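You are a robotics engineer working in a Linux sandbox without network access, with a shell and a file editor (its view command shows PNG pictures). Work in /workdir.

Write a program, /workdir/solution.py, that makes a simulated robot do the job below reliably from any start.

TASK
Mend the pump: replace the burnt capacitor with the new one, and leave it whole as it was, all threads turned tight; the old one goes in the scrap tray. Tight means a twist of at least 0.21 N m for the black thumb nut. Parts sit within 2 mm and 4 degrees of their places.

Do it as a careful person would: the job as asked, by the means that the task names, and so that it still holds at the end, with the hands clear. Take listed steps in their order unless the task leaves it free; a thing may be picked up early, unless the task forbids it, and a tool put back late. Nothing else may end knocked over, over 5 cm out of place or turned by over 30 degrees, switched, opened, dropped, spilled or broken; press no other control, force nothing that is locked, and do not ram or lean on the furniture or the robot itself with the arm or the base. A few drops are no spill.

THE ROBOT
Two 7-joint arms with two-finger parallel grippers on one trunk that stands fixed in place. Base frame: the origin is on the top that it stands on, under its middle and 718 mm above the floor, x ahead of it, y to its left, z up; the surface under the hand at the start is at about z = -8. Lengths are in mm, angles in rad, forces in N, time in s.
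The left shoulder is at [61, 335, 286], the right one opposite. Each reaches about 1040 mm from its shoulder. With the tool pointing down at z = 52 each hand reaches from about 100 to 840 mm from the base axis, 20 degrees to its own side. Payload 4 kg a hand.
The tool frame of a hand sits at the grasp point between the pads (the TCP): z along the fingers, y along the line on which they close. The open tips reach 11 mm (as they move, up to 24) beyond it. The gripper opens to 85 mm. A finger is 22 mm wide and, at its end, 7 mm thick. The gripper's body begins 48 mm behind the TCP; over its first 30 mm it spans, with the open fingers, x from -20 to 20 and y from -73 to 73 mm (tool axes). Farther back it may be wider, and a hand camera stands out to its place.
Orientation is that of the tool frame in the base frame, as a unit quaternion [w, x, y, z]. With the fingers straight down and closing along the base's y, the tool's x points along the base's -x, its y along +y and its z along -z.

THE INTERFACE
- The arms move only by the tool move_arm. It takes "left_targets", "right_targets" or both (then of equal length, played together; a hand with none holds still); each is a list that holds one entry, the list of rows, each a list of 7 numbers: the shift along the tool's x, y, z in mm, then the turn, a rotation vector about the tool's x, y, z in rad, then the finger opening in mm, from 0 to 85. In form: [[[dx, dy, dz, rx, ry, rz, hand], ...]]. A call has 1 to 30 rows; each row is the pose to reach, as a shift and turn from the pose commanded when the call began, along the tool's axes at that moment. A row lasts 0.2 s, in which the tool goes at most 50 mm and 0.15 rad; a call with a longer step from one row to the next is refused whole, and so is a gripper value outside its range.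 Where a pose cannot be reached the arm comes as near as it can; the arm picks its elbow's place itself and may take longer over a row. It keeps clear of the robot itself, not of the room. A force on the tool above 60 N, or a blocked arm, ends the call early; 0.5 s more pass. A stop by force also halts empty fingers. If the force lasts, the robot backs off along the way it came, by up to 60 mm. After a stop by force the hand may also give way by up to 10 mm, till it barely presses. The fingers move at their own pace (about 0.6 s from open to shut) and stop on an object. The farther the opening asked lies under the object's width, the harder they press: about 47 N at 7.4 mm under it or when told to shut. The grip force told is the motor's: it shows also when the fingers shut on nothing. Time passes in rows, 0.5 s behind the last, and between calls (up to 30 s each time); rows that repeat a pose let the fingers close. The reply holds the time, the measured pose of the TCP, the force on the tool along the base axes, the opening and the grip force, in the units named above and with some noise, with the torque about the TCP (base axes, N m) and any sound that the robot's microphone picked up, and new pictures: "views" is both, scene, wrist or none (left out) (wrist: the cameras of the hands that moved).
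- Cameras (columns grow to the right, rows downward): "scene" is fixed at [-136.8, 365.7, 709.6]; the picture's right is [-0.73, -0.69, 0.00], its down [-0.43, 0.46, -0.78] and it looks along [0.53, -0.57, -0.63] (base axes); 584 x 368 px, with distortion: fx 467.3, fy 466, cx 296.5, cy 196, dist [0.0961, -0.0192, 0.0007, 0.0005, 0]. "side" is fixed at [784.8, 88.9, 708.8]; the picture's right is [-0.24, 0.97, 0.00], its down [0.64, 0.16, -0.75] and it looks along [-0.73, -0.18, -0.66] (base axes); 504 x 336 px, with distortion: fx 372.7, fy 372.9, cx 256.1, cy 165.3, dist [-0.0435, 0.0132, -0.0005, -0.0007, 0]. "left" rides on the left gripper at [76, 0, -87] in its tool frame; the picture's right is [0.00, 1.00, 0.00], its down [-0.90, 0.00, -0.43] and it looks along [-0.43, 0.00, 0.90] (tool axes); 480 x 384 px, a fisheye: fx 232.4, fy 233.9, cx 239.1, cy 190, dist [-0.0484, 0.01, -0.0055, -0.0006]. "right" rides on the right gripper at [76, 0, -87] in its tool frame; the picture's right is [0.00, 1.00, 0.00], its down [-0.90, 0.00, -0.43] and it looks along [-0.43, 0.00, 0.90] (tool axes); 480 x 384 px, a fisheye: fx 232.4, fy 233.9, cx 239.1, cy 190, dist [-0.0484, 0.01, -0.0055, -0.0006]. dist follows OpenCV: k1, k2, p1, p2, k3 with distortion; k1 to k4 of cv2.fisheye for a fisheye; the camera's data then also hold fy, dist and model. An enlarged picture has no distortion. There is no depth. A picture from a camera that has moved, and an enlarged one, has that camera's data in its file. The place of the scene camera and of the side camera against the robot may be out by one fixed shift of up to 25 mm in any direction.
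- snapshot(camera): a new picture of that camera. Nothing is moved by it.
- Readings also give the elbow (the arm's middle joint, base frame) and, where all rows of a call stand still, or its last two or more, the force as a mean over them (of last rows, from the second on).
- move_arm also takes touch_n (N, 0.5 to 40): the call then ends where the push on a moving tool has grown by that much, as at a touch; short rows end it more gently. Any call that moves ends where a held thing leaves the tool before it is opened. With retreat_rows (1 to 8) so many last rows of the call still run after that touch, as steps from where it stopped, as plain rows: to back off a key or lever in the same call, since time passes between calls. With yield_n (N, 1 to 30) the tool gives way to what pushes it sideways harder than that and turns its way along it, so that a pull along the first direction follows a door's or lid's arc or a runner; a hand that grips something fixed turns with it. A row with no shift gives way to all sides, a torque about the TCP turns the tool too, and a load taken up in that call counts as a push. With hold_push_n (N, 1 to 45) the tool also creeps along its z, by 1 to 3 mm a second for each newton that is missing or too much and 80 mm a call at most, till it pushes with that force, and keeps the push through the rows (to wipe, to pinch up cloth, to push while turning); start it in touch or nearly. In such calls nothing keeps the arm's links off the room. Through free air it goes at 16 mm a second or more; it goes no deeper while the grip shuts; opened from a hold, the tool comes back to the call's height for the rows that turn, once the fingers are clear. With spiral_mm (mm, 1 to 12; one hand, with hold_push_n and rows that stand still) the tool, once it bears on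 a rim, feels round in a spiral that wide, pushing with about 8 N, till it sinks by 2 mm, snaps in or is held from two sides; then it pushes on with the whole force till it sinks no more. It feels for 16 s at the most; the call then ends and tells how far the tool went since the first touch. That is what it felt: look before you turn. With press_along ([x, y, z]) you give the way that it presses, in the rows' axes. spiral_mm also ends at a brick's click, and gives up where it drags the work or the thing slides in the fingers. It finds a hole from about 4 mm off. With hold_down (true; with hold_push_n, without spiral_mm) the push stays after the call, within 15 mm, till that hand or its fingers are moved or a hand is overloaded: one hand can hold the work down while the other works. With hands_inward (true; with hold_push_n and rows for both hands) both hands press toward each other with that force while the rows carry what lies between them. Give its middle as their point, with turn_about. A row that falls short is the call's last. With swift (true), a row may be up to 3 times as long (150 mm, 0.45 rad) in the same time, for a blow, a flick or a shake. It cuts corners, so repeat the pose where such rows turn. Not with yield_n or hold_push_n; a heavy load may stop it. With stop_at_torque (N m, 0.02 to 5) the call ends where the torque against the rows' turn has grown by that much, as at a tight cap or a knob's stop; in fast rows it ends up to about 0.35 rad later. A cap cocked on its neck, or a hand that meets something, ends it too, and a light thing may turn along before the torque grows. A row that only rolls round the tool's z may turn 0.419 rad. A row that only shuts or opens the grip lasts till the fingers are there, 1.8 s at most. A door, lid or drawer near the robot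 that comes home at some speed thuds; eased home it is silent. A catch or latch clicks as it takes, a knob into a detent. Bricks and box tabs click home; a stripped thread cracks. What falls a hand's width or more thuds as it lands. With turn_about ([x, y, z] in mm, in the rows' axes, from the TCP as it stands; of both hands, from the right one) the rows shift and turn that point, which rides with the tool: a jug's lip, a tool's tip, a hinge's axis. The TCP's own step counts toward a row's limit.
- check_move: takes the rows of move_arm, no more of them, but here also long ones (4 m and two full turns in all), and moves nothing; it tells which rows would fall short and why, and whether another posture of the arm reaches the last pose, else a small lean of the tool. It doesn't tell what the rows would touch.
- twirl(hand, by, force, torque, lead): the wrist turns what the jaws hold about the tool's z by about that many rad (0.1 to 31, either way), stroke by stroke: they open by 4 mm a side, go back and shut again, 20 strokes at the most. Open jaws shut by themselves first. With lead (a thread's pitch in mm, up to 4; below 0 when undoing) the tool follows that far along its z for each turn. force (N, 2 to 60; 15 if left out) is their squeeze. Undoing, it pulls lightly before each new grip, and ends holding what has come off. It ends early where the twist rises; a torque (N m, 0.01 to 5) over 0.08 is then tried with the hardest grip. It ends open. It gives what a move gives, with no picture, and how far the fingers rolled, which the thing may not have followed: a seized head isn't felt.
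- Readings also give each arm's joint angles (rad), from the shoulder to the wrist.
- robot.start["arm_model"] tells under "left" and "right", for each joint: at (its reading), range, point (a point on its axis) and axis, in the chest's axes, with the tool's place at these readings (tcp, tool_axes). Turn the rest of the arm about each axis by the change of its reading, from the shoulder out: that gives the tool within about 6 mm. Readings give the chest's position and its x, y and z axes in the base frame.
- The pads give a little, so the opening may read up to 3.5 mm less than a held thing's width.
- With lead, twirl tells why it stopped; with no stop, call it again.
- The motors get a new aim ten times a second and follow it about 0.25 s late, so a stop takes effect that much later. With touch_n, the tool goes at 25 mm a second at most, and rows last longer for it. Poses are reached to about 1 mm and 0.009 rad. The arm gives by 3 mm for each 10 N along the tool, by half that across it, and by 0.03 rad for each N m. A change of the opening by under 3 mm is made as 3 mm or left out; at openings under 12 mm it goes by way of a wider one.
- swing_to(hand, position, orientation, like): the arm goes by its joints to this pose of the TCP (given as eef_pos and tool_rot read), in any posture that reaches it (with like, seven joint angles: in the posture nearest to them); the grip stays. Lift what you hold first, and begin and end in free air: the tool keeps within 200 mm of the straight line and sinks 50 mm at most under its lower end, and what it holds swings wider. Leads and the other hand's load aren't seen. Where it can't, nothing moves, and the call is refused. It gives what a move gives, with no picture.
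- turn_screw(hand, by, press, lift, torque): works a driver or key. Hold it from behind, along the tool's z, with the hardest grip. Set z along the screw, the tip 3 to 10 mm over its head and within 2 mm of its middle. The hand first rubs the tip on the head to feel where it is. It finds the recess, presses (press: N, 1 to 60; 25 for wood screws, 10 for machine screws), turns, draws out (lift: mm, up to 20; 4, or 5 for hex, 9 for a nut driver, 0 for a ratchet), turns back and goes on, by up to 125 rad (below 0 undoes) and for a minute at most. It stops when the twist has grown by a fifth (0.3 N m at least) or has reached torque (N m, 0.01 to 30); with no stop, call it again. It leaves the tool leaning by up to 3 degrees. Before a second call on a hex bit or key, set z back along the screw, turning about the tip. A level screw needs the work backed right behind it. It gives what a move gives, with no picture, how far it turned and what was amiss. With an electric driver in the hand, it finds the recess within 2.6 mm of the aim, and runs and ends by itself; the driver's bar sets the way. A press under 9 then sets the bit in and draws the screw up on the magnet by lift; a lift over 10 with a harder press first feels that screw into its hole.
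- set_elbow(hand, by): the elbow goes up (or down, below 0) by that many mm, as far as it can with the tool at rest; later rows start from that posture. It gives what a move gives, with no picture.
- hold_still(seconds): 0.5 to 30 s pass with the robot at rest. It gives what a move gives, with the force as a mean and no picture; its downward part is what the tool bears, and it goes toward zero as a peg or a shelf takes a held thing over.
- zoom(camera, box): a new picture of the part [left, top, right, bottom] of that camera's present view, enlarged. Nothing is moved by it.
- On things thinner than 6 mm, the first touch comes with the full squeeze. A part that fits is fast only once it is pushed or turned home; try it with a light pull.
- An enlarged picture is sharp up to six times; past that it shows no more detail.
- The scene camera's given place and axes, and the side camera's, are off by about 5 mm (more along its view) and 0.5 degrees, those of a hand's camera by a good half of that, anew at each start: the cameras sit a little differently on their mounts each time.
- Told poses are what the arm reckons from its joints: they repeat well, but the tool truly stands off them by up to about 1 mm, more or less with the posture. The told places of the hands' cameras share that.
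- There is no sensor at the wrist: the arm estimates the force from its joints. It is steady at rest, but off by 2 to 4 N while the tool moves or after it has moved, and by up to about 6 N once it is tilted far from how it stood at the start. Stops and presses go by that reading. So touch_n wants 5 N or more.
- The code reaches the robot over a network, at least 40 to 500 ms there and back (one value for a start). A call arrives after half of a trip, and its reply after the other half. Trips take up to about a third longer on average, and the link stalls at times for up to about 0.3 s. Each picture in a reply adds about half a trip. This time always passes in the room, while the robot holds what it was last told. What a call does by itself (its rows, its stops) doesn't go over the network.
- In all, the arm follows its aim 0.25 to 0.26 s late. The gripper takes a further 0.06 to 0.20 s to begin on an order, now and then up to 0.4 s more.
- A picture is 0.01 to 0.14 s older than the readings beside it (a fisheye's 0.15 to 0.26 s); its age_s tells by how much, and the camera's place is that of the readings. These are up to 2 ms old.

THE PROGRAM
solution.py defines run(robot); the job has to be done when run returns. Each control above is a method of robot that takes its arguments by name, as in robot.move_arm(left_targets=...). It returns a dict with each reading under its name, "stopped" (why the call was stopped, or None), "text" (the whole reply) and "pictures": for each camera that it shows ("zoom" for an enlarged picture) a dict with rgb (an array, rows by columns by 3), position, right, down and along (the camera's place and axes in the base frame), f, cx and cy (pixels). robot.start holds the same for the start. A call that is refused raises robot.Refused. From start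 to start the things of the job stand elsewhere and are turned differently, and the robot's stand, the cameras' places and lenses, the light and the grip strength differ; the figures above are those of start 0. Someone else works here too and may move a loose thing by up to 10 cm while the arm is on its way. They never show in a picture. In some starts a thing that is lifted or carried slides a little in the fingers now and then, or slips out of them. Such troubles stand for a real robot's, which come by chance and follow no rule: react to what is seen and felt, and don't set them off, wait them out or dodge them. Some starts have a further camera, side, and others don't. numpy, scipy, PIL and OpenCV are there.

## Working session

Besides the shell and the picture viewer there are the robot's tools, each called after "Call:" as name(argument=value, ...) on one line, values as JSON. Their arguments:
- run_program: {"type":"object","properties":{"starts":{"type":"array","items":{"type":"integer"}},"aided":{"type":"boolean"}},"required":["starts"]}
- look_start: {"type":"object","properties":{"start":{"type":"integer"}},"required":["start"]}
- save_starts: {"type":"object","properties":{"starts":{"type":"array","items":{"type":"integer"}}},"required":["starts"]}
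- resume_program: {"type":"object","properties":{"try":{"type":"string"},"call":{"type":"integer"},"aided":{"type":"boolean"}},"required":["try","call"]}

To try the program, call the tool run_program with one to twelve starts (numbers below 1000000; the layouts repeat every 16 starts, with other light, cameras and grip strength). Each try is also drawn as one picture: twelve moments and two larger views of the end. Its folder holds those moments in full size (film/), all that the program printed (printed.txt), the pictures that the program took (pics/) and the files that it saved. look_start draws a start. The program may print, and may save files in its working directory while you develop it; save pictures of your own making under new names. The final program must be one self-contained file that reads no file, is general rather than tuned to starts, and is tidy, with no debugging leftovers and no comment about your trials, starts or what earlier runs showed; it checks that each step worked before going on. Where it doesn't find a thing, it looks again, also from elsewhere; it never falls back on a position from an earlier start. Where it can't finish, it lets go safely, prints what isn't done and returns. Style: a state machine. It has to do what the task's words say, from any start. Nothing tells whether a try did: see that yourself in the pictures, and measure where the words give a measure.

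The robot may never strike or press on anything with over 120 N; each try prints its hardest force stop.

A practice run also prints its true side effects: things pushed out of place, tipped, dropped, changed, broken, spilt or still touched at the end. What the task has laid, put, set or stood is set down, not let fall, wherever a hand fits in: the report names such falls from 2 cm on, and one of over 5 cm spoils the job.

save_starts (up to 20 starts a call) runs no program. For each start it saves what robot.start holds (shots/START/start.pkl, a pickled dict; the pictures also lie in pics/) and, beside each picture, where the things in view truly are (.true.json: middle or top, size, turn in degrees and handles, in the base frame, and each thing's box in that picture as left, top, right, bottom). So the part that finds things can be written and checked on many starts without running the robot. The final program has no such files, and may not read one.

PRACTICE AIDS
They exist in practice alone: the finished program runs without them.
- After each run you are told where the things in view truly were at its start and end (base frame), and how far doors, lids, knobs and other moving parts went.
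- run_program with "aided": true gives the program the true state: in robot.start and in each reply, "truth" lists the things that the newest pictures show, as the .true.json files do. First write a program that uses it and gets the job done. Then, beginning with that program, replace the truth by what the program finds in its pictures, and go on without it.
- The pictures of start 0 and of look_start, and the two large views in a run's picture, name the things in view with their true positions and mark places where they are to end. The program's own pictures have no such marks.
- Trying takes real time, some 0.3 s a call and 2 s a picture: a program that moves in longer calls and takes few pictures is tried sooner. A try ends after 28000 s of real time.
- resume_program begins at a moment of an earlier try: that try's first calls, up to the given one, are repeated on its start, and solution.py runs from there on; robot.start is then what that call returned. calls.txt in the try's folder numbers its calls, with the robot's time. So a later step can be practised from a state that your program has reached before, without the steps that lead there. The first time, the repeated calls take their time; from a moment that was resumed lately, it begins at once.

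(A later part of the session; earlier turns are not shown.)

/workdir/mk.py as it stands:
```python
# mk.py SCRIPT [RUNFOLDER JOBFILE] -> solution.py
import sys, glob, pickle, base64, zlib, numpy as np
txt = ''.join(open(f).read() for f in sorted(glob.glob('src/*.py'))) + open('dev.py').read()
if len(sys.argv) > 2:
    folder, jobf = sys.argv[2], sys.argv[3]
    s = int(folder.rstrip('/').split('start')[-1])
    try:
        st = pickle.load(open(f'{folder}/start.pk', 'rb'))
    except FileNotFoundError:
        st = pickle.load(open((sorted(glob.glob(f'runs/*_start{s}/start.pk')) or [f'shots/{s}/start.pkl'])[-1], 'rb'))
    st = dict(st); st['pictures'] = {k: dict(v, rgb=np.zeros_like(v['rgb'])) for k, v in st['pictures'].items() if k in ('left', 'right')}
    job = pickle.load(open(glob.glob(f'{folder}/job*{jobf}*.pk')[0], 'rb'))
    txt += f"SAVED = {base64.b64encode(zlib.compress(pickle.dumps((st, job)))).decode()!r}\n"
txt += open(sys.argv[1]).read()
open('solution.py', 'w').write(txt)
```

```bash
cd /workdir && cat src/80_job.py | head -520
```

```text
# ---------------------------------------------------------------- the job

TIGHT = 0.42        # N m asked of the last turn, well over the 0.21 N m that count as tight
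STROKE, PITCH = 5 * math.pi / 6, 1.0        # five of the nut's twelve teeth; mm for each turn
HOLD_DOWN = 35.0    # N on the board while the old capacitor is pulled
MOST_STEPS, MOST_TRIES = 100, 8
ON_THE_PUMP = ("nut", "cover", "stud", *CANS)


class Job(Bench):
    """Each state does one step, checks it and names the next state."""

    def __init__(self, robot):
        super().__init__(robot)
        self.done, self.failures = set(), collections.Counter()
        self.trouble, self.afresh, self.checked_width = None, False, 0.0

    def work(self, state="survey"):
        for steps in itertools.count():
            self.rig.whim = 5.0 * self.failures[state]
            try:
                state = getattr(self, state if steps < MOST_STEPS else "give_up")()
            except Trouble as trouble:
                print(f"{state}: {trouble}")
                self.failures[state] += 1
                self.trouble, self.afresh = trouble, self.failures[state] % 3 == 0
                state = "recover" if self.failures[state] < MOST_TRIES else "give_up"
            if state is None:
                return

    def next_step(self):
        """The state that follows from what is on the pump and in the hands."""
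        arm, closing = self.holder, "new" in self.fitted
        for state in ("survey", "measure"):
            if state not in self.done:
                return state
        if arm.holds == "nut":
            return "start_nut" if closing and arm.grasp[2, 2] < -0.99 else "park_nut"
        if arm.holds == "cover":
            return "fit_cover" if closing else "park_cover"
        if arm.holds == "old":
            return "scrap_old"
        if arm.holds == "new":
            return "check_blades" if arm is self.main and arm.grasp[2, 2] < -0.85 else "relay_new"
        if closing and "press_home" not in self.done:
            return "press_home"
        if closing:
            return "tighten" if "nut" in self.fitted else "take_nut" if "cover" in self.fitted else "take_cover"
        for name, state in (("nut", "unscrew"), ("cover", "take_cover"), ("old", "pull_old")):
            if name in self.fitted:
                return state
        return "pick_new" if "check_tray" in self.done else "pick_old"

    @property
    def holder(self):
        return self.helper if self.helper.holds else self.main

    # -- when a step has failed

    def recover(self):
        """Brings the hands into free air, sees what they still hold, and looks for what is missing.

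        A load is put down for a search, and also if it sits badly or a step keeps failing with it."""
        lost = self.trouble.name if isinstance(self.trouble, Missing) else None
        if lost:
            self.misses.append((lost, self.middle(lost)))
        for arm in (self.helper, self.main):
            if arm.holds and (not arm.squeezes or arm.width < arm.held_width - 3):
                lost, arm.holds, arm.load = arm.holds, None, ()
                self.note_fall(lost, arm.pose @ arm.grasp)
            elif arm.holds in self.fitted or (arm.holds and arm.holds == arm.other.holds):
                self.let_go(arm)
            self.back_off(arm)
            if arm.holds and (not self.check_grasp(arm) or self.afresh or lost):
                self.rest(arm.other)
                self.park(arm, leeway=15)
        if lost:
            self.search(lost)
        elif isinstance(self.trouble, Barred) and not self.holder.holds and self.helper.eye.correction.any():
            self.main, self.helper = self.helper, self.main
        return self.next_step()

    def fallen_off(self, name):
        """Notes that a part is no longer on the pump, and gives the trouble that starts a search for it."""
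        self.fitted.remove(name)
        self.note_fall(name, self.places[name])
        return Missing(name)

    def give_up(self):
        for arm in self.rig.arms:
            for self.rig.whim in (0, 10, 20):
                with contextlib.suppress(Trouble):
                    if arm.holds in self.fitted:
                        self.let_go(arm)
                    self.back_off(arm)
                    if arm.holds and arm.squeezes:
                        self.check_grasp(arm)
                        self.park(arm, leeway=8 + self.rig.whim)
                    self.rest(arm)
        steps = {"the old capacitor is not in the scrap tray": "check_tray" in self.done,
                 "the new capacitor is not fitted": "press_home" in self.done,
                 "the cover is not on": "cover" in self.fitted,
                 "the nut is not tight": "tighten" in self.done}
        print("Not done:", "; ".join(step for step, done in steps.items() if not done) or "the hands are not at rest")

    # -- finding everything

    def survey(self):
        self.rig.table, again = -5.0, self.failures["survey"]
        offset = 70 * heading(2.0 * again) * bool(again)
        self.rest(self.main)
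        for arm in (self.helper, self.main):
            for x, y, yaw, lean in ((260, 130, math.pi, 0), (330, 40, 0, 0), (230, 140, 0, -0.35), (380, 560, 0, 0)):
                T = downward(offset * (y < 500) + (x, y * arm.side, 420), yaw)
                with contextlib.suppress(Barred):
                    arm.travel([T @ spin(lean * Y), T @ spin(0.6 * Z), T @ spin(-0.6 * Z)], 85)
                    self.views.append(arm.eye.look())
        self.find_pump()
        points = landmarks(self.views)
        free = np.minimum(self.rig.distance(points, ("leaflet",)), self.rig.trunk_distance(points)) > 30
        leaflet = find_leaflet(points[free & (np.abs(points[:, 2] - 140) < 125)], self.rig.table, self.middle("pump"))
        if leaflet is not None:
            self.note("leaflet", leaflet)
            self.footprints += list(apply(leaflet, list(itertools.product((-180, 180), (0,), (0, 280))))[:, :2])
        for name in ("tray", "block", "new"):
            for T in self.sightings(name, self.views, self.rig.table + LOOKS[name].height)[:1]:
                self.note(name, T)
                self.footprints += list((self.middle(name) + ring(LOOKS[name].width / 2, n=8))[:, :2])
        for name in ("tray", "new") + ("leaflet", "block") * (not again):
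            if name not in self.places:
                raise Trouble(f"the {name} is nowhere to be seen")
        self.done.add("survey")
        return "measure"

    def find_pump(self):
        """Looks closer at what may be the cover until the warning sign turns up."""
        for T in self.sightings("cover", self.views, self.rig.table + PUMP_HEIGHT):
            point = apply(T, LOOKS["cover"].middle)
            arm = self.looker(point)
            with contextlib.suppress(Barred):
                self.face(arm, point, (230, 280), 0)
                cover = level_cover(arm.eye.zoom(point, 80), point[2], self.size, 20.0)
                if cover is not None:
                    self.footprints += list(apply(cover, oblong(-10 * X, 220, 108))[:, :2])
                    return self.note_pump(cover)
        raise Trouble("the pump is nowhere to be seen")

    def ease(self, arm):
        """How well the arm can do the work at the pump and the tray, with the other arm helping."""
        pump, new = self.places["pump"], self.places["new"]
        tasks = [(arm, *cover_grasps(pump, self.size)), (arm, nut_grasps(pump, self.size), 0),
                 (arm, *self.pulling_grasps(arm))]
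        tasks += [(arm.other, *lying_grasps(can, self.size, "foot")[:2]) for can in (new, reversed_can(new, self.size))]
        ratings = [(hand.rate(poses, 45, ("tray", "table", *ON_THE_PUMP)) - costs).max() for hand, poses, costs in tasks]
        return np.maximum(ratings, [-150] * 3 + [-30] * 2).sum() + self.ease_at_tray(arm)

    def ease_at_tray(self, arm):
        cans, costs = leaning_cans(self.size)
        poses = self.tray_floor @ cans @ top_grasps(np.eye(4), self.size)[0][0]
        return max(-150, *(arm.rate(poses, 45, ("tray", "table", *ON_THE_PUMP)) - costs / 3))

    def measure(self):
        """Each hand looks at the warning sign from all round, to learn its camera's place and the pump's."""
        self.helper, self.main = sorted(self.rig.arms, key=self.ease)
        for arm in (self.helper, self.main):
            self.rest(arm.other)
            if not self.circle(arm) and (arm is self.main or not self.failures["measure"]):
                raise Missing("cover")
        self.done.add("measure")
        return "unscrew"

    def circle(self, arm):
        """Tells whether the hand saw the sign well enough."""
        sign = functools.partial(self.middle, "cover")
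        axes = downward(sign() + 60 * Z, 0)
        axes = (axes @ spin(-arm.chain.solve(axes)[0][0, 6] * arm.chain.sense * Z))[:3, :3]
        order, sights, miss = arm.chain.sense * (-1 if arm.joints[6] > 0 else 1), [], np.inf
        for roll, height, lean in ((-2.4, 170, 0 * X), (-1.6, 100, 0.4 * Y), (-0.8, 60, 0 * X), (-0.5, 75, -0.4 * X),
                                   (0.3, 75, 0.4 * X), (0.8, 60, 0 * X), (1.6, 75, -0.3 * Y), (2.4, 60, 0 * X)):
            away = np.cross(unit(sign() - arm.chain.shoulder), Z)
            ways = list(itertools.product((0, 50, 100), (0, 0.35, 0.7, 1.0, -0.35)))
            poses = [pose(sign(), turn(slant * away) @ axes) @ spin(roll * order * Z) @ spin(lean) @ shift(z=-height - more)
                     for more, slant in ways]
            try:
                arm.travel(arm.ranked(poses, 85, np.abs(ways) @ (0.2, 40), back=0), 85)
            except Barred:
                continue
            view = arm.eye.zoom(sign(), 45)
            corners = sign_near(view, self.places["pump"], self.size)
            if corners is not None:
                sights.append((view, corners))
            if corners is not None and len(sights) > 1:
                cover, size, miss = calibrate(arm.eye, sights, self.places["pump"], self.size)
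                if miss < 1.2:
                    self.size, self.rig.table = size, cover[2, 3] - PUMP_HEIGHT * size
                    self.note_pump(cover)
        if len(sights) < 5 or miss > 1.2:
            arm.eye.correction = np.zeros(6)
        return arm.eye.correction.any()

    # -- opening the pump

    def for_turning(self, poses, way, room=1.5):
        """Of the tool poses at the nut, those first that leave the wrist room to turn that way."""
        chain = self.main.chain
        costs = 6 * np.abs(chain.solve(poses)[0][:, 6] + room * way * chain.sense)
        return self.main.ranked(poses, 45, costs, ON_THE_PUMP)

    def nut_height(self, T):
        """How far over the cover the nut is seen on the stud with the hand turned as in T; NaN if it is not."""
        self.see_cover(self.main, T)
        pump, view = self.places["pump"], self.main.eye.zoom(self.middle("nut"), 30)
        nut, found = self.fit("nut", [view], pump @ shift(z=3), [1.2, 1.2, 3, 0.01, 0.01, 0.2], 6)
        return nut[2, 3] - pump[2, 3] if found > PLAIN - 0.1 else np.nan

    def reach_nut(self, way):
        """Brings the open hand round the nut on the stud."""
        height = self.nut_height(self.for_turning(nut_grasps(self.places["pump"], self.size), way)[0])
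        nut = self.places["pump"] @ shift(z=np.clip(np.nan_to_num(height, nan=4) - 1.5, 0, 7))
        self.reach(self.main, self.for_turning(nut_grasps(nut, self.size), way)[0], 45)

    def leave_nut(self):
        self.main.grip(50)
        self.main.advance(-50)

    def turn_nut(self, way, torque, *reports):
        """Turns the nut until the robot gives one of the reports; stroke by stroke, lest the arm wind itself up."""
        arm = self.main
        for _ in range(30):
            if gap(arm.pose, self.places["pump"])[0] > 45:
                self.reach_nut(way)
            start = arm.aim
            text = arm.act("twirl", by=STROKE * way, force=25.0, lead=PITCH * way, torque=torque)["text"]
            if any(report in text for report in reports):
                return
            if "shut on nothing" in text:
                raise self.fallen_off("nut")
            arm.go(shift(z=arm.pose[2, 3] - start[2, 3]) @ start)
            if arm.wound:
                self.leave_nut()
        raise Trouble(f"the nut does not come {'tight' if way > 0 else 'off'}")

    def unscrew(self):
        arm = self.main
        self.turn_nut(-1, 0.7, "come off")
        self.fitted.remove("nut")
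        self.hold(arm, "nut", inverse(nut_grasps(np.eye(4), self.size)[0]))
        arm.opening = 0.0
        arm.advance(-25)
        self.check_grasp(arm)
        return "park_nut"

    def park_nut(self):
        self.park(self.holder)
        return self.next_step()

    def take_cover(self):
        """From the pump or from the table; from there, if there is room, with a hold that suits the pump."""
        arm, opening = self.main, COVER_WIDTH * self.size + 13

        def grasps():
            poses, costs = cover_grasps(self.places["cover"], self.size)
            costs = costs - arm.rate(cover_grasps(self.places["pump"], self.size)[0], opening, ON_THE_PUMP).clip(-100)
            return arm.ranked(poses, opening, costs, ("cover", "stud", *CANS))

        self.see_cover(arm, grasps()[0])
        self.reach(arm, grasps()[0], opening)
        self.take(arm, "cover", COVER_WIDTH * self.size, 5.0)
        arm.rise(12, 3)
        self.fitted.discard("cover")
        arm.rise((COVER_HEIGHT + STUD_HEIGHT) * self.size + 4, 12)
        return self.next_step()

    def park_cover(self):
        self.park(self.holder)
        return self.next_step()

    # -- the old capacitor

    def press_approaches(self, arm):
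        poses, costs = presses(self.places["pump"], self.size)
        return shift(z=6) @ arm.ranked(poses, 0, costs, ("nut", "cover") * ("cover" in self.fitted), 45, True) @ shift(z=-45)

    def pulling_grasps(self, arm):
        """Grasps of the old capacitor and their costs, which are high if the other hand then has no way to the board."""
        poses, costs = top_grasps(self.socket, self.size)
        ratings = arm.rate(poses, 44, ON_THE_PUMP) - costs
        for i in np.argsort(-ratings)[:min(4, np.isfinite(ratings).sum())]:
            with arm.supposed_at(poses[i], 30), arm.other.supposed_at(self.rests(arm.other)[0], 0), contextlib.suppress(Barred):
                arm.other.way(self.press_approaches(arm.other), 0, ON_THE_PUMP)
                costs[i] -= 100
                break
        return poses, costs + 100

    def hold_down(self):
        """The helper presses on the board, for the pump is light enough to come up with the capacitor."""
        arm = self.helper
        arm.grip(0)
        T = arm.travel(self.press_approaches(arm), within=1.0) @ shift(z=45)
        if arm.meets(T, 12) or not arm.feel(shift(z=-20) @ T, 1.5, 9):
            raise Trouble("the helping hand does not find the board")
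        arm.play([arm.aim] * 8, hold_push_n=HOLD_DOWN, hold_down=True, press_along=(-arm.aim[2, :3]).tolist())
        return T

    def pull_old(self):
        arm = self.main
        self.rest(arm.other)
        poses, costs = self.pulling_grasps(arm)
        grasp = inverse(self.socket) @ arm.travel(arm.ranked(poses, 44, costs, ("old", "stud")) @ shift(z=-55), 85)
        self.see(arm, "pump")
        self.reach(arm, self.socket @ grasp @ shift(z=55), 44)
        try:
            self.take(arm, "old", 2 * CAN_RADIUS * self.size)
        except Trouble:
            raise self.fallen_off("old") if self.rig.has_heard("pop") else Missing("old") from None
        press = self.hold_down()
        seated, unloaded = arm.aim, arm.reading("wrist_force")[2]
        arm.rise(26, 2)
        if arm.reading("wrist_force")[2] < unloaded - 10:
            arm.go(seated, step=2)
            raise Trouble("the old capacitor does not come out")
        self.fitted.remove("old")
        self.helper.go(press, step=5)
        self.helper.advance(-45)
        self.rest(self.helper)
        arm.rise(60, 15)
        return "scrap_old"

    def see_tray(self, arm):
        self.face(arm, self.middle("tray"), (130, 200), 70)
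        self.see(arm, "tray")

    def scrap_old(self):
        arm = self.holder
        self.see_tray(arm)
        stands, costs = self.stands(arm)
        self.lower(arm, arm.ranked(self.tray_floor @ stands @ inverse(arm.grasp), 45, costs, ("tray", "table")))
        return "check_tray"

    def check_tray(self):
        arm = self.looker(self.middle("tray"))
        self.see_tray(arm)
        view = arm.eye.zoom(self.middle("tray"), 70)
        inside = apply(self.places["tray"], np.mgrid[-36:37:2, -32:33:2, 16:17].reshape(3, -1).T)
        if not np.diff(np.nanpercentile(sample(brownness(view), view.project(inside)), [35, 94])) > 0.17:
            raise Missing("old")
        self.done.add("check_tray")
        return "pick_new"

    def pick_old(self):
        if np.linalg.norm((self.middle("old") - self.middle("tray"))[:2]) < 35:
            self.done.add("check_tray")
        else:
            self.pick("old", [(arm, "across", -self.ease_at_tray(arm)) for arm in self.rig.arms])
        return self.next_step()

    # -- the new capacitor

    def pick(self, name, ways):
        """Picks a lying capacitor up in the best of the ways (arm, kind of grasp, cost); tells the kind."""
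        arm, ignore = self.looker(self.middle(name)), (name, "table")
        self.face(arm, self.middle(name), (90, 140, 200))
        self.see(arm, name)
        for _ in range(3):
            can, options = self.places[name], []
            for arm, way, cost in ways:
                poses, costs, width = lying_grasps(can, self.size, way)
                rating = (arm.rate(poses, width + 14, ignore, 48) - costs).max() - cost
                options.append((rating + self.rig.whim * self.rig.dice.random(), arm, way, poses, costs, width))
            _, arm, way, poses, costs, width = max(options, key=lambda option: option[0])
            self.rest(arm.other)
            T = arm.travel(arm.ranked(poses, width + 14, costs, ignore, 48) @ shift(z=-48), width + 14) @ shift(z=48)
            self.see(arm, name)
            distance, angle = gap(can, self.places[name])
            if distance < 6 and angle < 0.12:
                self.reach(arm, self.places[name] @ inverse(can) @ T, width + 14, back=48)
                self.take(arm, name, width)
                arm.advance(-48, 12)
                self.check_grasp(arm)
                return way
        raise Missing(name)

    def pick_new(self):
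        ways = [(arm, way, cost) for arm in self.rig.arms for way, cost in (("across", 25), ("ends", 35))]
        return "hand_over" if self.pick("new", [(self.helper, "foot", 0), *ways]) == "foot" else "relay_new"

    def relay_new(self):
        """Lays the capacitor where the helper can take it by its foot."""
        arm, rolls = self.holder, np.array([0, 0.3, -0.3, 0.6, -0.6])
        self.rest(arm.other)
        spots, costs = self.free_spots(self.helper, self.middle("pump") * (1, 0.5, 1) + 80 * X, 120)
        cans = np.array([lying(spot + CAN_RADIUS * self.size * Z, yaw) for spot in spots for yaw in ROLLS])
        grasps, grasp_costs, width = lying_grasps(cans[0], self.size, "foot")
        foot = inverse(cans[0]) @ grasps[grasp_costs.argmin()]
        costs = np.repeat(costs, len(ROLLS)) - self.helper.rate(shift(z=20) @ cans @ foot, width + 14, ("table",))
        poses = cans[:, None] @ [spin(roll * Z) for roll in rolls] @ self.upside(arm) @ inverse(arm.grasp)
        self.lower(arm, arm.ranked(poses, arm.width + 14, np.add.outer(costs, 25 * np.abs(rolls)).ravel(), ("table",)))
        return "pick_new"

    def meetings(self, offer, grasps):
        """Poses of the capacitor in mid-air, the best first, that suit the helper at offer and the main hand at one
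        of the grasps; both are given in the capacitor's frame."""
        level = inverse(frame((0, 0, 0), Z, offer[:3, 2]))
        places = np.array(list(itertools.product(range(130, 420, 70), range(-200, 201, 100), (170, 250, 330))))
        cans, costs = [], []
        for place, cost in zip(places, self.brink(places) + 0.15 * places[:, 2]):
            for azimuth, lean, roll in itertools.product((1.1, 1.57, 2.0), (0.7, 1.0), (0, 0.4, -0.4)):
                axis = math.sin(lean) * heading(azimuth * self.main.side) + math.cos(lean) * Z
                cans.append(frame(place, axis, -Z) @ spin(roll * Z) @ level)
                costs.append(cost + 5 * abs(roll))
        costs = costs - self.main.rate(np.array(cans)[:, None] @ grasps, 50, back=90).reshape(len(cans), -1).max(1)
        return self.helper.ranked(np.array(cans) @ offer, 50, costs, back=90) @ inverse(offer)

    def read_blades(self, arm, views):
        """Puts the roll of the capacitor in the hand right, by views that are given in the hand's frame."""
        rolled, plain = fit_blades(views, arm.grasp, self.size)
        if plain < PLAIN_BLADES:
            raise Trouble("the capacitor's blades are not to be seen")
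        arm.grasp = rolled

    def hand_over(self):
        giver, taker = self.helper, self.main
        poses, costs = top_grasps(self.socket, self.size)
        grasp = inverse(self.socket) @ taker.ranked(poses, 44, costs, ("stud",))[0]
        grasps = np.array([spin((roll + CAN_FLAT) * Z) @ grasp for roll in (0, math.pi)])
        self.read_blades(giver, [giver.eye.zoom(apply(giver.pose @ giver.grasp, 10 * Z), 35).within(giver.pose)])
        giver.travel(self.meetings(inverse(giver.grasp), grasps) @ inverse(giver.grasp))
        self.check_grasp(giver)
        can = giver.pose @ giver.grasp
        grasp = inverse(can) @ taker.travel(taker.ranked(can @ grasps, 50, back=90) @ shift(z=-85), 50) @ shift(z=85)
        taker.go(can @ grasp @ shift(z=-35))
        can, found = self.fit("new", [taker.eye.zoom(apply(can, 25 * Z), 40)], can, [2, 2, 2, 0.02, 0.02, 1e-4], 6)
        if found < PLAIN - 0.15:
            raise Trouble("the new capacitor is not to be seen in the helping hand")
        self.places["new"] = can
        taker.go(can @ grasp @ shift(z=-28), within=0.7)
        if taker.meets(can @ grasp):
            raise Trouble("the hands met")
        self.take(taker, "new", 2 * CAN_RADIUS * self.size)
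        giver.holds, giver.load = None, ()
        giver.grip(55)
        giver.advance(-60)
        return "check_blades"

    def check_blades(self):
        """The helper looks from two sides at the blades of the capacitor in the main hand."""
        arm, looker, views = self.main, self.helper, []
        self.checked_width = arm.width
        stance = frame(55 * X - 35 * Z, -X, -Z)
        grasps = np.array([spin(roll * Z) for roll in ROLLS]) @ inverse(arm.grasp)
        if gap(looker.pose, arm.pose)[0] > 200:
            can = self.meetings(stance, grasps)[0]
            arm.travel(arm.ranked(can @ grasps, 50, back=0))
        else:
            can = arm.pose @ arm.grasp
            can = frame(can[:3, 3], can[:3, 2], -looker.pose[:3, 2])
        looker.travel(looker.ranked([can @ spin(roll * Z) @ stance for roll in (0, 0.4, -0.4)], 70, np.arange(3), back=0), 70)
        for wanted in (0, 1.0):
            toward = (inverse(arm.pose @ arm.grasp) @ looker.pose)[:3, 3]
            rolls = wrap(bearing(toward) + np.array([wanted, -wanted, wanted + math.pi, math.pi - wanted]))
            poses = [arm.pose @ arm.grasp @ spin(roll * Z) @ inverse(arm.grasp) for roll in rolls]
            with contextlib.suppress(Barred):
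                arm.travel(arm.ranked(poses, 40, 5 * np.abs(rolls), back=0, other=True))
            views.append(looker.eye.zoom(apply(arm.pose @ arm.grasp, 15 * Z), 38).within(arm.pose))
        if not self.check_grasp(arm, views):
            raise Trouble("the new capacitor is not to be seen in the hand")
        self.read_blades(arm, views)
        return "plug_in"

    def plug_in(self):
        """Touches the board beside the slots to learn its height, feels for the slots and starts the blades in them."""
        arm, depth = self.main, BLADE_LENGTH * self.size
        poses = np.array([self.socket @ spin(roll * Z) @ inverse(arm.grasp) for roll in (0, math.pi)])
        T = arm.ranked(poses, 40, 3 * poses[:, :3, 0] @ self.socket[:3, 0], ("stud", "pump"))[0]
        home = inverse(self.socket) @ T @ arm.grasp
        self.peer(arm, self.middle("pump"), T, 35, 135)
        self.see(arm, "pump")
        arm.travel(shift(z=75) @ self.socket @ home @ inverse(arm.grasp))
        self.check_slide(arm)
        if abs(arm.width - self.checked_width) > 0.25:
            raise Trouble("the new capacitor has rolled in the fingers")
        T = self.socket @ home @ inverse(arm.grasp)
        T[2, 3] = arm.peck(pose(-4.5 * self.socket[:3, 0]) @ T, depth + 8, -5)[2] - depth
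        arm.rise(5)
        self.rig.heard.clear()
        arm.seat(T, depth, depth - 1.7, 1.0)
        arm.press(T[2, 3] - 2, 26.0, "snap")
        self.let_go(arm)
        self.fitted.add("new")
        self.note("new", self.socket)
        arm.advance(-55)
        return "press_home"

    def press_home(self):
        """The contacts may take more force than the grip can carry, so the shut fingers press on the top."""
        arm = self.main
        if not self.rig.has_heard("snap"):
            poses, costs = top_grasps(self.socket, self.size)
            top = apply(self.socket, CAN_LENGTH * self.size * Z)
            poses = arm.ranked([tips_on(top, T) for T in poses], 0, costs, ("stud", "new"))
            arm.grip(0)
            T = shift(z=-30) @ arm.travel(shift(z=30) @ poses)
            arm.peck(T, BLADE_LENGTH + 6, -10)
            arm.press(T[2, 3] - 4, 54.0, "snap")
            proud = arm.pose[2, 3] - T[2, 3]
            arm.rise(45)
            if not self.rig.has_heard("snap") and abs(proud) > 2:
                raise Trouble("the new capacitor does not go home")
        self.done.add("press_home")
        return "take_cover"

    # -- closing the pump

    def fit_cover(self):
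        arm, lift = self.main, (COVER_HEIGHT + STUD_HEIGHT) * self.size
        self.peer(arm, self.middle("pump"), self.places["pump"] @ inverse(arm.grasp), 85, 150)
        self.see(arm, "pump")
        pump = self.places["pump"]
```

```bash
cd /workdir && sed -n 520,600p src/80_job.py; cat src/70_bench.py
```

```text
        pump = self.places["pump"]
        arm.travel(shift(z=lift + 25) @ pump @ inverse(arm.grasp))
        self.check_slide(arm)
        T = pump @ inverse(arm.grasp)
        arm.go(shift(z=lift + 5) @ T, within=0.7)
        if arm.meets(shift(z=18) @ T, 9):
            raise Trouble("the cover meets something on its way down")
        arm.seat(T, 13.0, 2.2, 0.8)
        self.let_go(arm)
        arm.advance(-50)
        self.note("cover", pump)
        self.see_cover(arm, T)
        distance, angle = gap(self.places["cover"], pump)
        if distance > 3 or angle > 0.03:
            raise Trouble("the cover does not sit on the pump")
        self.fitted.add("cover")
        return "take_nut"

    def take_nut(self):
        arm = self.main

        def grasps():
            poses, costs = loose_nut_grasps(self.places["nut"], self.size)
            return arm.ranked(poses, 42, costs, ("nut", "table"))

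        camera, _, fingers = grasps()[0][:3, :3].T
        self.peer(arm, self.middle("nut"), downward(0 * X, bearing(0.1 * camera - fingers)), 10, 60)
        self.see(arm, "nut")
        self.reach(arm, grasps()[0], 42)
        self.take(arm, "nut", NUT_WIDTH * self.size)
        arm.advance(-50, 15)
        return self.next_step()

    def start_nut(self):
        """Gives the nut its first turn without letting go, and tries with a light pull whether it has caught."""
        arm, rim = self.main, STUD_HEIGHT * self.size

        def homes():
            return self.for_turning(np.array([self.places["pump"] @ spin(roll * Z) @ inverse(arm.grasp) for roll in ROLLS]), 1, 2.4)

        self.see_cover(arm, homes()[0])
        home = shift(z=-40) @ arm.travel(shift(z=40) @ homes()) @ arm.grasp
        if self.check_grasp(arm) and arm.grasp[2, 2] > -0.99:
            return "park_nut"
        T = home @ inverse(arm.grasp)
        arm.go(shift(z=rim + 4) @ T, step=15, within=0.4)
        if not arm.feel(shift(z=-3) @ T, 0.8, 6):
            raise Trouble("the nut does not find the stud")
        about = arm.aim @ arm.grasp
        arm.play([about @ spin(-0.14 * k * Z) @ inverse(arm.grasp) for k in range(1, 31)], hold_push_n=6.0)
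        if not arm.tug():
            raise Trouble("the nut has not caught the thread")
        self.let_go(arm, 16)
        self.fitted.add("nut")
        nut = upright(self.places["nut"][:3, 3], bearing(arm.aim[:3, 0]))
        arm.go(nut_grasps(nut, self.size)[0], step=5, within=0.7)
        return "tighten"

    def tighten(self):
        """The twist is read only roughly, so it has to rise twice, and the nut has to be seen down on the cover."""
        for _ in range(2):
            self.turn_nut(1, TIGHT, "torque asked for", "turns too hard")
        self.leave_nut()
        if not self.nut_height(self.main.aim) < 4.5:
            raise Trouble("the nut is not seen down on the cover")
        self.done.add("tighten")
        return "finish"

    def finish(self):
        for arm in self.rig.arms:
            self.rest(arm)


def run(robot):
    Job(robot).work()


# ---------------------------------------------------------------- finding, taking and putting things

ROLLS = np.arange(12) * math.pi / 6
CANS = ("old", "new")
PLAIN, PLAIN_BLADES = 0.45, 0.35        # how much of a thing's edges has to be found


def lying(middle, yaw):
    """The pose of a capacitor that lies with its middle there."""
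    return frame(middle, heading(yaw), Z) @ shift(z=-LOOKS["new"].middle[2])


class Bench:
    """Knows where the things are, and how the hands look at them, take them and put them down."""

    def __init__(self, robot):
        self.rig = Rig(robot)
        self.main, self.helper = self.rig.arms
        self.size = 1.0
        self.places, self.fitted = {}, {"nut", "cover", "old"}
        self.views, self.misses = [arm.eye.first for arm in self.rig.arms], []
        self.footprints = [point[:2] for foot in (0 * X, *(arm.chain.shoulder for arm in self.rig.arms))
                           for point in foot + ring(50, n=8)]

    # -- where things are

    @property
    def socket(self):
        return self.places["pump"] @ pose(SOCKET * self.size)

    @property
    def deck(self):
        """The middle of the pump's flat top, which is the cover's or the board."""
        return apply(self.places["pump"], BOARD * self.size * (1, 1, "cover" not in self.fitted))

    @property
    def tray_floor(self):
        return self.places["tray"] @ shift(z=3)

    def middle(self, name):
        return apply(self.places[name], LOOKS[name].middle * self.size)

    def note(self, name, T):
        self.places[name] = T
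        self.rig.solids[name] = solids_of(name, T, 1.0 if name in ("tray", "block", "leaflet") else self.size)

    def note_pump(self, T):
        for name in ("pump", "stud", *self.fitted):
            self.note(name, self.socket if name in CANS else T)

    def note_seen(self, name, T):
        if name == "pump" or name in self.fitted:
            self.note_pump(T)
        else:
            self.note(name, T)

    def note_fall(self, name, T):
        """Notes a thing that left the hand at T as lying on the table below."""
        foot = np.array([*T[:2, 3], self.rig.table])
        if name in self.fitted:
            self.note_pump(self.places["pump"])
        elif name in CANS:
            self.note(name, lying(foot + CAN_RADIUS * self.size * Z, 0))
        else:
            self.note(name, upright(foot + COVER_HEIGHT * self.size * (name == "cover") * Z, bearing(T[:3, 0])))

    def inland(self, points):
        """How far the points lie within the ring of things that are known to stand on the table."""
        hull = cv2.convexHull(np.float32(self.footprints))
        return np.array([cv2.pointPolygonTest(hull, (float(p[0]), float(p[1])), True) for p in points])

    def brink(self, points):
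        """The cost of handling things at these points, from where they might roll off the table."""
        return np.interp(self.inland(points), (-400, 50, 130), (140, 5, 0))

    # -- looking

    def rests(self, arm):
        return arm.ranked([downward(arm.berth, yaw) for yaw in ROLLS], 85)

    def rest(self, arm):
        """Takes the arm out of the other's way."""
        rests = self.rests(arm)
        if gap(arm.pose, rests[0])[0] > 30:
            arm.travel(rests)

    def stances(self, point, heights, ahead=0.0):
        """Tool poses from which the camera sees the point, and what each costs."""
        poses, costs = [], []
        for yaw, height in itertools.product(ROLLS, heights):
            for lean in (0 * X, 0.35 * X, -0.35 * X, 0.35 * Y, -0.35 * Y, 0.7 * X, -0.7 * X, 0.7 * Y, -0.7 * Y):
                poses.append(downward(point, yaw) @ spin(lean) @ shift(x=-ahead, z=-height))
                costs.append(20 * np.linalg.norm(lean) + 0.08 * (height - heights[0]))
        poses = np.array(poses)
        sights = (poses @ self.main.eye.mount)[:, :3, 3] - point
        marks = point + sights[:, None] * np.linspace(0.25, 1, 10)[:, None]
        free = np.min([self.rig.distance(marks, (*CANS, "nut", "stud"))] + [s.distance(marks) for s in MAST], (0, 2))
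        return poses, costs + 2 * np.clip(20 - free, 0, 35)

    def face(self, arm, point, heights=(70, 130, 200), ahead=15.0):
        """Brings the hand to where its camera sees the point."""
        poses, costs = self.stances(point, heights, ahead)
        self.rest(arm.other)
        arm.travel(arm.ranked(poses, 85, costs, back=0), None if arm.holds else 85)

    def peer(self, arm, point, T, ahead, height):
        """The same for a hand that is to stay turned as in T; the point comes to lie ahead of the fingers."""
        poses = [pose(point, T[:3, :3]) @ shift(x=-ahead, z=-height - more) for more in (0, 40, 80)]
        self.rest(arm.other)
        try:
            arm.travel(arm.ranked(poses, arm.width, np.array([0, 8, 16]), back=0))
        except Barred:
            self.face(arm, point, (height, height + 60), ahead)

    def looker(self, point):
        """The hand that is best placed to look at the point."""
        poses, costs = self.stances(point, (70, 130, 200))
        return max(self.rig.arms, key=lambda arm: (arm.rate(poses, 85) - costs).max())

    def fit(self, name, views, T, spread, slack, pivot=None):
        return EdgeFit(name, views, T, self.size, spread, pivot).best(slack)

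    def sightings(self, name, views, height=None):
        """Poses that the thing may have, by the oblongs in the views that nothing known hides; the likeliest first."""
        look, height = LOOKS[name], self.middle(name)[2] if height is None else height
        ignore = self.rig.solids if height > self.rig.table + 100 else (name, "tray", "block", "nut", *CANS)
        votes = []
        for view in views:
            own = patches(view, look, height, self.size)
            rays = np.linspace(own * (1, 1, 0) + height * Z, view.pose[:3, 3], 40)
            votes.append(own[self.rig.distance(rays, ignore).min(0) > -6])
        found = []
        for T, weight in candidates(votes, height, 0.35 * look.radius):
            misses = sum(name == what and np.linalg.norm(T[:3, 3] - lead) < 20 for what, lead in self.misses)
            yaw = bearing(T[:3, 0]) + math.pi * (T[:3, 0] @ self.places.get(name, T)[:3, 0] < 0)
            if weight > 1.5 and -10 < self.rig.trunk_distance(T[None, :3, 3]) < 700:
                found.append((weight * 0.5 ** misses, lying(T[:3, 3], yaw) if name in CANS
                              else upright(T[:3, 3], yaw) @ pose(-look.middle * self.size)))
        return [T for _, T in sorted(found, key=lambda sighting: -sighting[0])]

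    def fit_nut(self, view, T, sway):
        """Fits a loose nut that is tilted as in T, give or take the sway, with either face turned to the camera."""
        near, far = (self.fit("nut", [view], end, [6, 6, 2 + 10 * sway, sway, sway, 0.2], 10, pose(T[:3, 3]))
                     for end in view.nearest_first(T, reversed_nut(T, self.size)))
        return near if shows_collar(view, near[0], self.size) and near[1] > far[1] - 0.12 else far

    def recognise_nut(self, view, T, foot):
        """If it has fallen, it may lean on something or stand on its edge."""
        for sway, plain in ((0.01, PLAIN), (0.2, PLAIN + 0.05)):
            nut, found = self.fit_nut(view, T, sway)
            if found > plain:
                return nut
        poses = [frame(foot + NUT_WIDTH / 2 * self.size * Z, heading(yaw), Z) @ spin(NUT_FLAT * Z) @ shift(z=-10)
                 for yaw in np.arange(24) * math.pi / 12]
        fits = [EdgeFit("nut", [view], T, self.size, [6, 6, 1, 0.01, 0.01, 0.1], pose(foot)) for T in poses]
        nut, found = self.fit_nut(view, max(fits, key=lambda fit: fit.settle(np.zeros(6), 12)).best(12)[0], 0.1)
        return nut if found > PLAIN + 0.1 else None

    def right_way_round(self, view, can):
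        """A capacitor's blades show plainly at its near end, unless something stands in front; at the far end, less."""
        ends = view.nearest_first(can, reversed_can(can, self.size))
        if self.rig.distance(np.linspace(apply(ends[0], -BLADE_LENGTH * Z), view.pose[:3, 3], 50), CANS).min() < 0:
            return can
        near, far = (fit_blades([view], end, self.size)[1] for end in ends)
        return ends[0 if 2 * near - far > 0.48 else 1]

    def recognise(self, name, view, T):
        """The true pose of a thing that the view is to show near T, or None if it does not."""
        middle = apply(T, LOOKS[name].middle * self.size)
        foot = np.r_[middle[:2], self.deck[2] if middle[2] > self.deck[2] - 10 else self.rig.table]
        if name == "cover":
            cover = level_cover(view, T[2, 3], self.size, 1.5)
            if cover is not None or "cover" in self.fitted:
                return cover
            T, found = self.fit(name, [view], T, [6, 6, 6, 0.1, 0.1, 0.1], 10)
        elif name == "pump":
            T, found = self.fit("board" if self.fitted else "socket", [view], T, [6, 6, 0.3, 1e-4, 1e-4, 0.06], 8)
        elif name == "nut":
            return self.recognise_nut(view, T, foot)
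        elif name in CANS:
            T = lying(foot + (CAN_RADIUS * self.size + 1) * Z, bearing(T[:3, 2]))
            for _ in range(2):
                T, found = self.fit(name, [view], frame(T[:3, 3], T[:3, 2], Z), [3, 6, 6, 0.2, 0.12, 1e-4], 10)
            T = self.right_way_round(view, T)
        else:
            return next((seen for seen in self.sightings(name, [view]) if gap(seen, T)[0] < 130), None)
        return T if found > PLAIN else None

    def see(self, arm, name):
        """Notes just where the thing is, looking from where the hand is."""
        T = self.recognise(name, arm.eye.zoom(self.middle(name), LOOKS[name].radius), self.places[name])
        if T is None:
            raise Missing(name)
        self.note_seen(name, T)

    def see_cover(self, arm, T):
        """Looks at the cover with the hand turned as in T."""
        self.peer(arm, self.middle("cover"), T, 35 if arm.holds else 18, 75)
        self.see(arm, "cover")

    def leads(self, name, views):
        """The likeliest sightings of a thing; a loose one may lie on the table or on top of the pump."""
        if name == "pump" or name in self.fitted:
            return self.sightings(name, views)[:3]
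        found = []
        for look in (name, "nut on edge") if name == "nut" else (name,):
            low, high = (self.sightings(look, views, floor + LOOKS[look].height * self.size)
                         for floor in (self.rig.table, self.deck[2]))
            found += [T for T in high if np.linalg.norm(T[:2, 3] - self.deck[:2]) < 60][:1] + low[:3]
        return found

    def search(self, name):
        """Looks for the thing in ever wider rings round where it was, and more closely at what may be it."""
        if name == "pump" or name in self.fitted:
            name = "cover" if "cover" in self.fitted else "pump"
        last, views, tried = self.middle(name), [], []
        for spot in (last, *(last + ring(80, n=4)), self.deck, *(last + ring(180, n=7)), None):
            if spot is None:
                views += self.views
            else:
                with contextlib.suppress(Barred):
                    arm = self.looker(spot)
                    self.face(arm, spot, (160, 240, 320), 40)
                    views.append(arm.eye.zoom(spot, 100 if name == "nut" else 140))
            for T in self.leads(name, views) if views else ():
                point = apply(T, LOOKS[name].middle * self.size)
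                if all(np.linalg.norm(point - lead) > 15 for lead in tried):
                    tried.append(point)
                    with contextlib.suppress(Barred):
                        arm = self.looker(point)
                        self.face(arm, point)
                        T = self.recognise(name, arm.eye.zoom(point, LOOKS[name].radius + 5), T)
                        if T is not None:
                            return self.note_seen(name, T)
        raise Missing(name)

    # -- taking and putting

    def hold(self, arm, name, grasp):
        arm.holds, arm.grasp, arm.held_width = name, grasp, arm.width
        arm.load = balls_of(name, grasp, self.size)
        self.rig.solids.pop(name, None)

    def reach(self, arm, T, opening, back=50.0):
        """The open hand goes to the pose; it feels its way over the last stretch."""
        arm.travel(T @ shift(z=-back), opening, within=0.7)
        if arm.meets(T) and gap(arm.pose, T)[0] > 6:
            raise Trouble(f"the {arm.name} hand met something on its way in")

    def take(self, arm, name, width, squeeze=85.0):
        """Shuts the hand on the thing, which has to be about that wide."""
        arm.grip(width - squeeze)
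        if not (arm.squeezes and abs(arm.width - width) < 4.5):
            raise Trouble(f"the {arm.name} hand has no proper hold of the {name}")
        self.hold(arm, name, inverse(arm.pose) @ self.places[name])

    def check_grasp(self, arm, views=()):
        """Looks how the load sits in the hand, also in the given views of it; tells whether it was plain to see."""
        roll, radius = {"nut": (0.2, 30), "cover": (0.02, 60)}.get(arm.holds, (0.05 * abs(arm.grasp[0, 2]) + 1e-4, 45))
        views = [arm.eye.zoom(apply(arm.pose, arm.load[:, :3].mean(0)), radius).within(arm.pose), *views]

        def fit(grasp, slide):
            return self.fit(arm.holds, views, grasp, [slide, 1.5, slide, 0.04, 0.04 * slide, roll], 7, np.eye(4))

        grasp, found = fit(arm.grasp, 3)
        swung = [fit(shift(z=8) @ spin(angle * Y) @ shift(z=-8) @ arm.grasp, 4) for angle in (-0.5, -0.17, 0.17, 0.5)]
        slid, plainer = fit(max(swung, key=lambda result: result[1] * (gap(result[0], arm.grasp)[0] < 25))[0], 2)
        if plainer > found + 0.03:
            grasp, found = slid, plainer
        if found > PLAIN - 0.05:
            self.hold(arm, arm.holds, grasp)
        return found > PLAIN - 0.05

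    def check_slide(self, arm):
        """The same for a grasp that is known well: the look counts only if it shows that the load has slid."""
        known = arm.grasp
        self.check_grasp(arm)
        distance, angle = gap(known, arm.grasp)
        if distance < 1.5 and angle < 0.04:
            arm.grasp = known

    def let_go(self, arm, spread=12.0):
        """Opens the hand and notes where its load stays."""
        self.note(arm.holds, arm.pose @ arm.grasp)
        arm.holds, arm.load = None, ()
        arm.grip(arm.width + spread)

    def free_spots(self, arm, near, count=80):
        """The free places on the table that suit the arm best, and what each costs."""
        spots = np.array([(*(near[:2] + offset), self.rig.table)
                          for offset in np.mgrid[-390:391:30, -390:391:30].reshape(2, -1).T])
        spots = spots[self.inland(spots) > -10]
        room = np.minimum(self.rig.distance(spots + 15 * Z), self.rig.trunk_distance(spots + 50 * Z))
        costs = 0.04 * np.linalg.norm(spots - near, axis=1) + 0.3 * np.clip(90 - room, 0, None) + self.brink(spots)
        costs += 0.2 * np.clip(190 - self.rig.distance(spots, set(self.rig.solids) - {"new"}), 0, None)
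        costs -= arm.rate([downward(spot + 40 * Z, 0) for spot in spots], 0, self.rig.solids, 0).clip(-25)
        best = np.argsort(costs)[:count]
        return spots[best], costs[best]

    def upside(self, arm):
        """The roll that turns a lying capacitor's held side up."""
        return inverse(frame((0, 0, 0), Z, -arm.grasp[2, :3]))

    def lower(self, arm, poses, leeway=8.0):
        """Sets the load down where the first of the tool poses with a free way puts it, and lets go once it stands."""
        T = shift(z=-45) @ arm.travel(shift(z=45) @ poses)
        if arm.meets(shift(z=leeway) @ T):
            raise Trouble(f"something is in the way of the {arm.holds}")
        if not arm.feel(shift(z=-leeway - 2) @ T):
            raise Trouble(f"the {arm.holds} finds nothing to stand on")
        self.let_go(arm)
        arm.rise(50)

    def stands(self, arm):
        """Poses of the load, on a floor at the origin, in which it can be let go; and what each costs."""
        uprightness = -arm.grasp[2, 2]
        if arm.holds in CANS and uprightness > 0.7:
            return leaning_cans(self.size)
        if arm.holds in CANS:
            T = lying(CAN_RADIUS * self.size * Z, 0) @ self.upside(arm)
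        elif arm.holds == "cover":
            T = pose(np.multiply((-COVER_MIDDLE, 0, COVER_HEIGHT), self.size))
        elif -0.9 < uprightness < 0.4:
            T = frame(NUT_WIDTH / 2 * self.size * Z, X, Z) @ self.upside(arm)
        else:
            T = np.eye(4) if uprightness > 0 else reversed_nut(np.eye(4), self.size)
        return np.array([spin(yaw * Z) @ T for yaw in ROLLS]), np.zeros(len(ROLLS))

    def park(self, arm, leeway=8.0):
        """Sets the load down on a free spot near the pump; the nut so that there is room for its best grasp."""
        (spots, spot_costs), (stands, costs) = self.free_spots(arm, self.places["pump"][:3, 3]), self.stands(arm)
        spots, costs = np.array([pose(spot) for spot in spots])[:, None], np.add.outer(spot_costs, costs).ravel()
        if arm.holds == "nut":
            grasps = [poses[costs.argmin()] for poses, costs in (loose_nut_grasps(T, self.size) for T in stands)]
            costs -= self.main.rate(spots @ grasps, 42, ("table",)).clip(-100) / 2
        poses = arm.ranked(spots @ stands @ inverse(arm.grasp), arm.width + 25, costs, ("table",), other=True)
        self.lower(arm, poses[::3], leeway)

    def back_off(self, arm):
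        """Draws the hand out from among the things, a loaded one upward, and then away from the robot."""
        if not arm.holds and arm.squeezes:
            arm.grip(arm.width + 12)
        for _ in range(4):
            if arm.gaps(arm.joints, arm.width)[0] < 15:
                arm.play(line(arm.aim, shift(z=25) @ arm.aim if arm.holds else arm.aim @ shift(z=-25), 5))
        for _ in range(3):
            poses = [pose(20 * way) @ arm.aim for way in (0 * X, X, -X, Y, -Y, Z)]
            best = arm.clearance(arm.chain.solve(poses, arm.joints)[0], arm.width).clip(None, 10).round().argmax()
            if best:
                arm.play(line(arm.aim, poses[best], 5))
```

```bash
cd /workdir && export OMP_NUM_THREADS=1 && (python3 t/dry.py 0 1 2 3 4 5 6 7 > /tmp/d1.txt 2>&1 &) ; python3 t/dry.py 8 9 10 11 12 13 14 15 > /tmp/d2.txt 2>&1; sleep 20; cat /tmp/d1.txt /tmp/d2.txt | cut -c1-260
```

```text
0 1 right {'l': 8, 'r': 8} 334 18s nut [ 78. 159.] cover [ 138. -103.] press [14.  6.] z[-0.  -0.7 -0.7] RELAY right 55 to [ 213. -253.    1.] meet [ 410. -144.  198.]
1 1 right {'l': 8, 'r': 8} 358 19s nut [ 44. 151.] cover [ 344. -111.] press [14.  6.] z[-0.  -0.7 -0.7] RELAY right 55 to [  93. -124.    3.] meet [410. -43. 198.]
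2 1 left {'r': 8, 'l': 8} 303 24s nut [ 142. -114.] cover [152. -35.] press [-11.  14.] z[-0.8 -0.3 -0.5] meet [410.  34. 210.]
3 1 left {'r': 8, 'l': 8} 292 9s nut [ 273. -103.] cover [303. -37.] press [-7. 13.] z[-0.3 -0.8 -0.5] meet [410.  45. 199.]
4 1 left {'r': 8, 'l': 8} 395 17s nut [177.  -6.] cover [ 49. 547.] press [ -6. -16.] z[ 0.4  0.9 -0.4] RELAY right 64 to [158. 151.   1.] meet [118.  27. 217.]
5 1 left {'r': 8, 'l': 8} 293 9s nut [ 307. -149.] cover [  17. -191.] press [-10.  15.] z[-0.9 -0.4 -0.4] meet [ 340. -155.  199.]
6 1 right {'l': 8, 'r': 8} 325 14s nut [ 26. 140.] cover [245. -82.] press [15.  7.] z[-0.  -0.7 -0.7] RELAY right 30 to [292.  52.   3.] meet [340. -35. 211.]
7 1 left {'r': 8, 'l': 8} 291 19s nut [ 176. -192.] cover [ 116. -126.] press [-7. 14.] z[-0.3 -0.8 -0.5] meet [410. -66. 211.]
8 1 left {'r': 8, 'l': 8} 358 15s nut [ 162. -182.] cover [ -66. -221.] press [ -5. -15.] z[ 0.4  0.9 -0.4] RELAY left 60 to [150. 212.   9.] meet [116. -68. 211.]
9 1 left {'r': 8, 'l': 8} 302 11s nut [ 311. -144.] cover [  30. -164.] press [-7. 14.] z[-0.4 -0.9 -0.4] meet [340. 134. 210.]
10 1 left {'r': 8, 'l': 8} 289 24s nut [ 136. -146.] cover [  26. -187.] press [-9. 14.] z[-0.7 -0.7 -0.4] meet [340. 134. 210.]
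11 1 left {'r': 8, 'l': 8} 335 11s nut [ 204. -276.] cover [ 342. -196.] press [-10. -15.] z[-0.9  0.4 -0.4] meet [ 410. -166.  211.]
12 1 left {'r': 8, 'l': 8} 304 11s nut [ 325. -146.] cover [  43. -166.] press [-8. 15.] z[-0.7 -0.7 -0.4] meet [410. -66. 210.]
13 1 left {'r': 8, 'l': 8} 299 24s nut [ 141. -160.] cover [ 341. -112.] press [-7. 14.] z[-0.3 -0.8 -0.5] meet [340. 134. 211.]
14 1 left {'r': 8, 'l': 8} 289 9s nut [  78. -154.] cover [306. -85.] press [-10.  16.] z[-0.8 -0.3 -0.5] meet [ 340. -155.  199.]
15 1 left {'r': 8, 'l': 8} 286 11s nut [ 116. -136.] cover [ 168. -226.] press [-9. 15.] z[-0.9 -0.4 -0.4] meet [340. 133. 210.]
```

```bash
cd /workdir && python3 mk.py go.py runs/031_start90 287_tighten && ls -la solution.py
```

```text
-rw-r--r-- 1 agent agent 120927 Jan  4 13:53 solution.py
```

Call:
resume_program(try="031_start90", call=287, aided=true)

```text
start 90: the program ran to its end; ended at 876 s after 24 calls; force stops 0; side effects: none; picture: runs/035_start90/film.png
truly, at the start (base frame, mm): blue water pump middle [259.0, 14.0, 91.0], turned -108.0 degrees; grey terminal cover middle [263.0, 26.0, 145.0], turned -108.0 degrees; new capacitor middle [290.0, 211.0, 13.0], turned -10.0 degrees; black thumb nut middle [256.0, 4.0, 184.0], turned -108.0 degrees; scrap tray top [260.0, -241.0, 3.0], turned -85.0 degrees; water pump leaflet middle [471.0, -9.0, 126.0], turned -91.0 degrees; scrap tray middle [260.0, -241.0, 12.0], turned -85.0 degrees
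truly, at the end (base frame, mm): blue water pump middle [260.0, 13.0, 91.0], turned -107.0 degrees; grey terminal cover middle [264.0, 25.0, 145.0], turned -107.0 degrees; black thumb nut middle [331.0, 49.0, 12.0], turned 37.0 degrees; burnt capacitor middle [259.0, -244.0, 17.0], turned -26.0 degrees; scrap tray top [260.0, -241.0, 3.0], turned -85.0 degrees
truly, parts that move: red side cutters handle turns from 0 (shut) to 38 (open) degrees: -0 at the start, -0 to -0 on the way, -0 at the end
tighten#10: the nut is not where it was
take_nut#22: the left hand finds no room there
take_nut#22: the right hand finds no room there
take_nut#22: the left hand finds no room there
take_nut#22: the right hand finds no room there
take_nut#22: the left hand finds no room there
take_nut#22: the right hand finds no room there
take_nut#22: the left hand finds no room there
take_nut#22: the right hand finds no room there
END give_up 875.9 right
```

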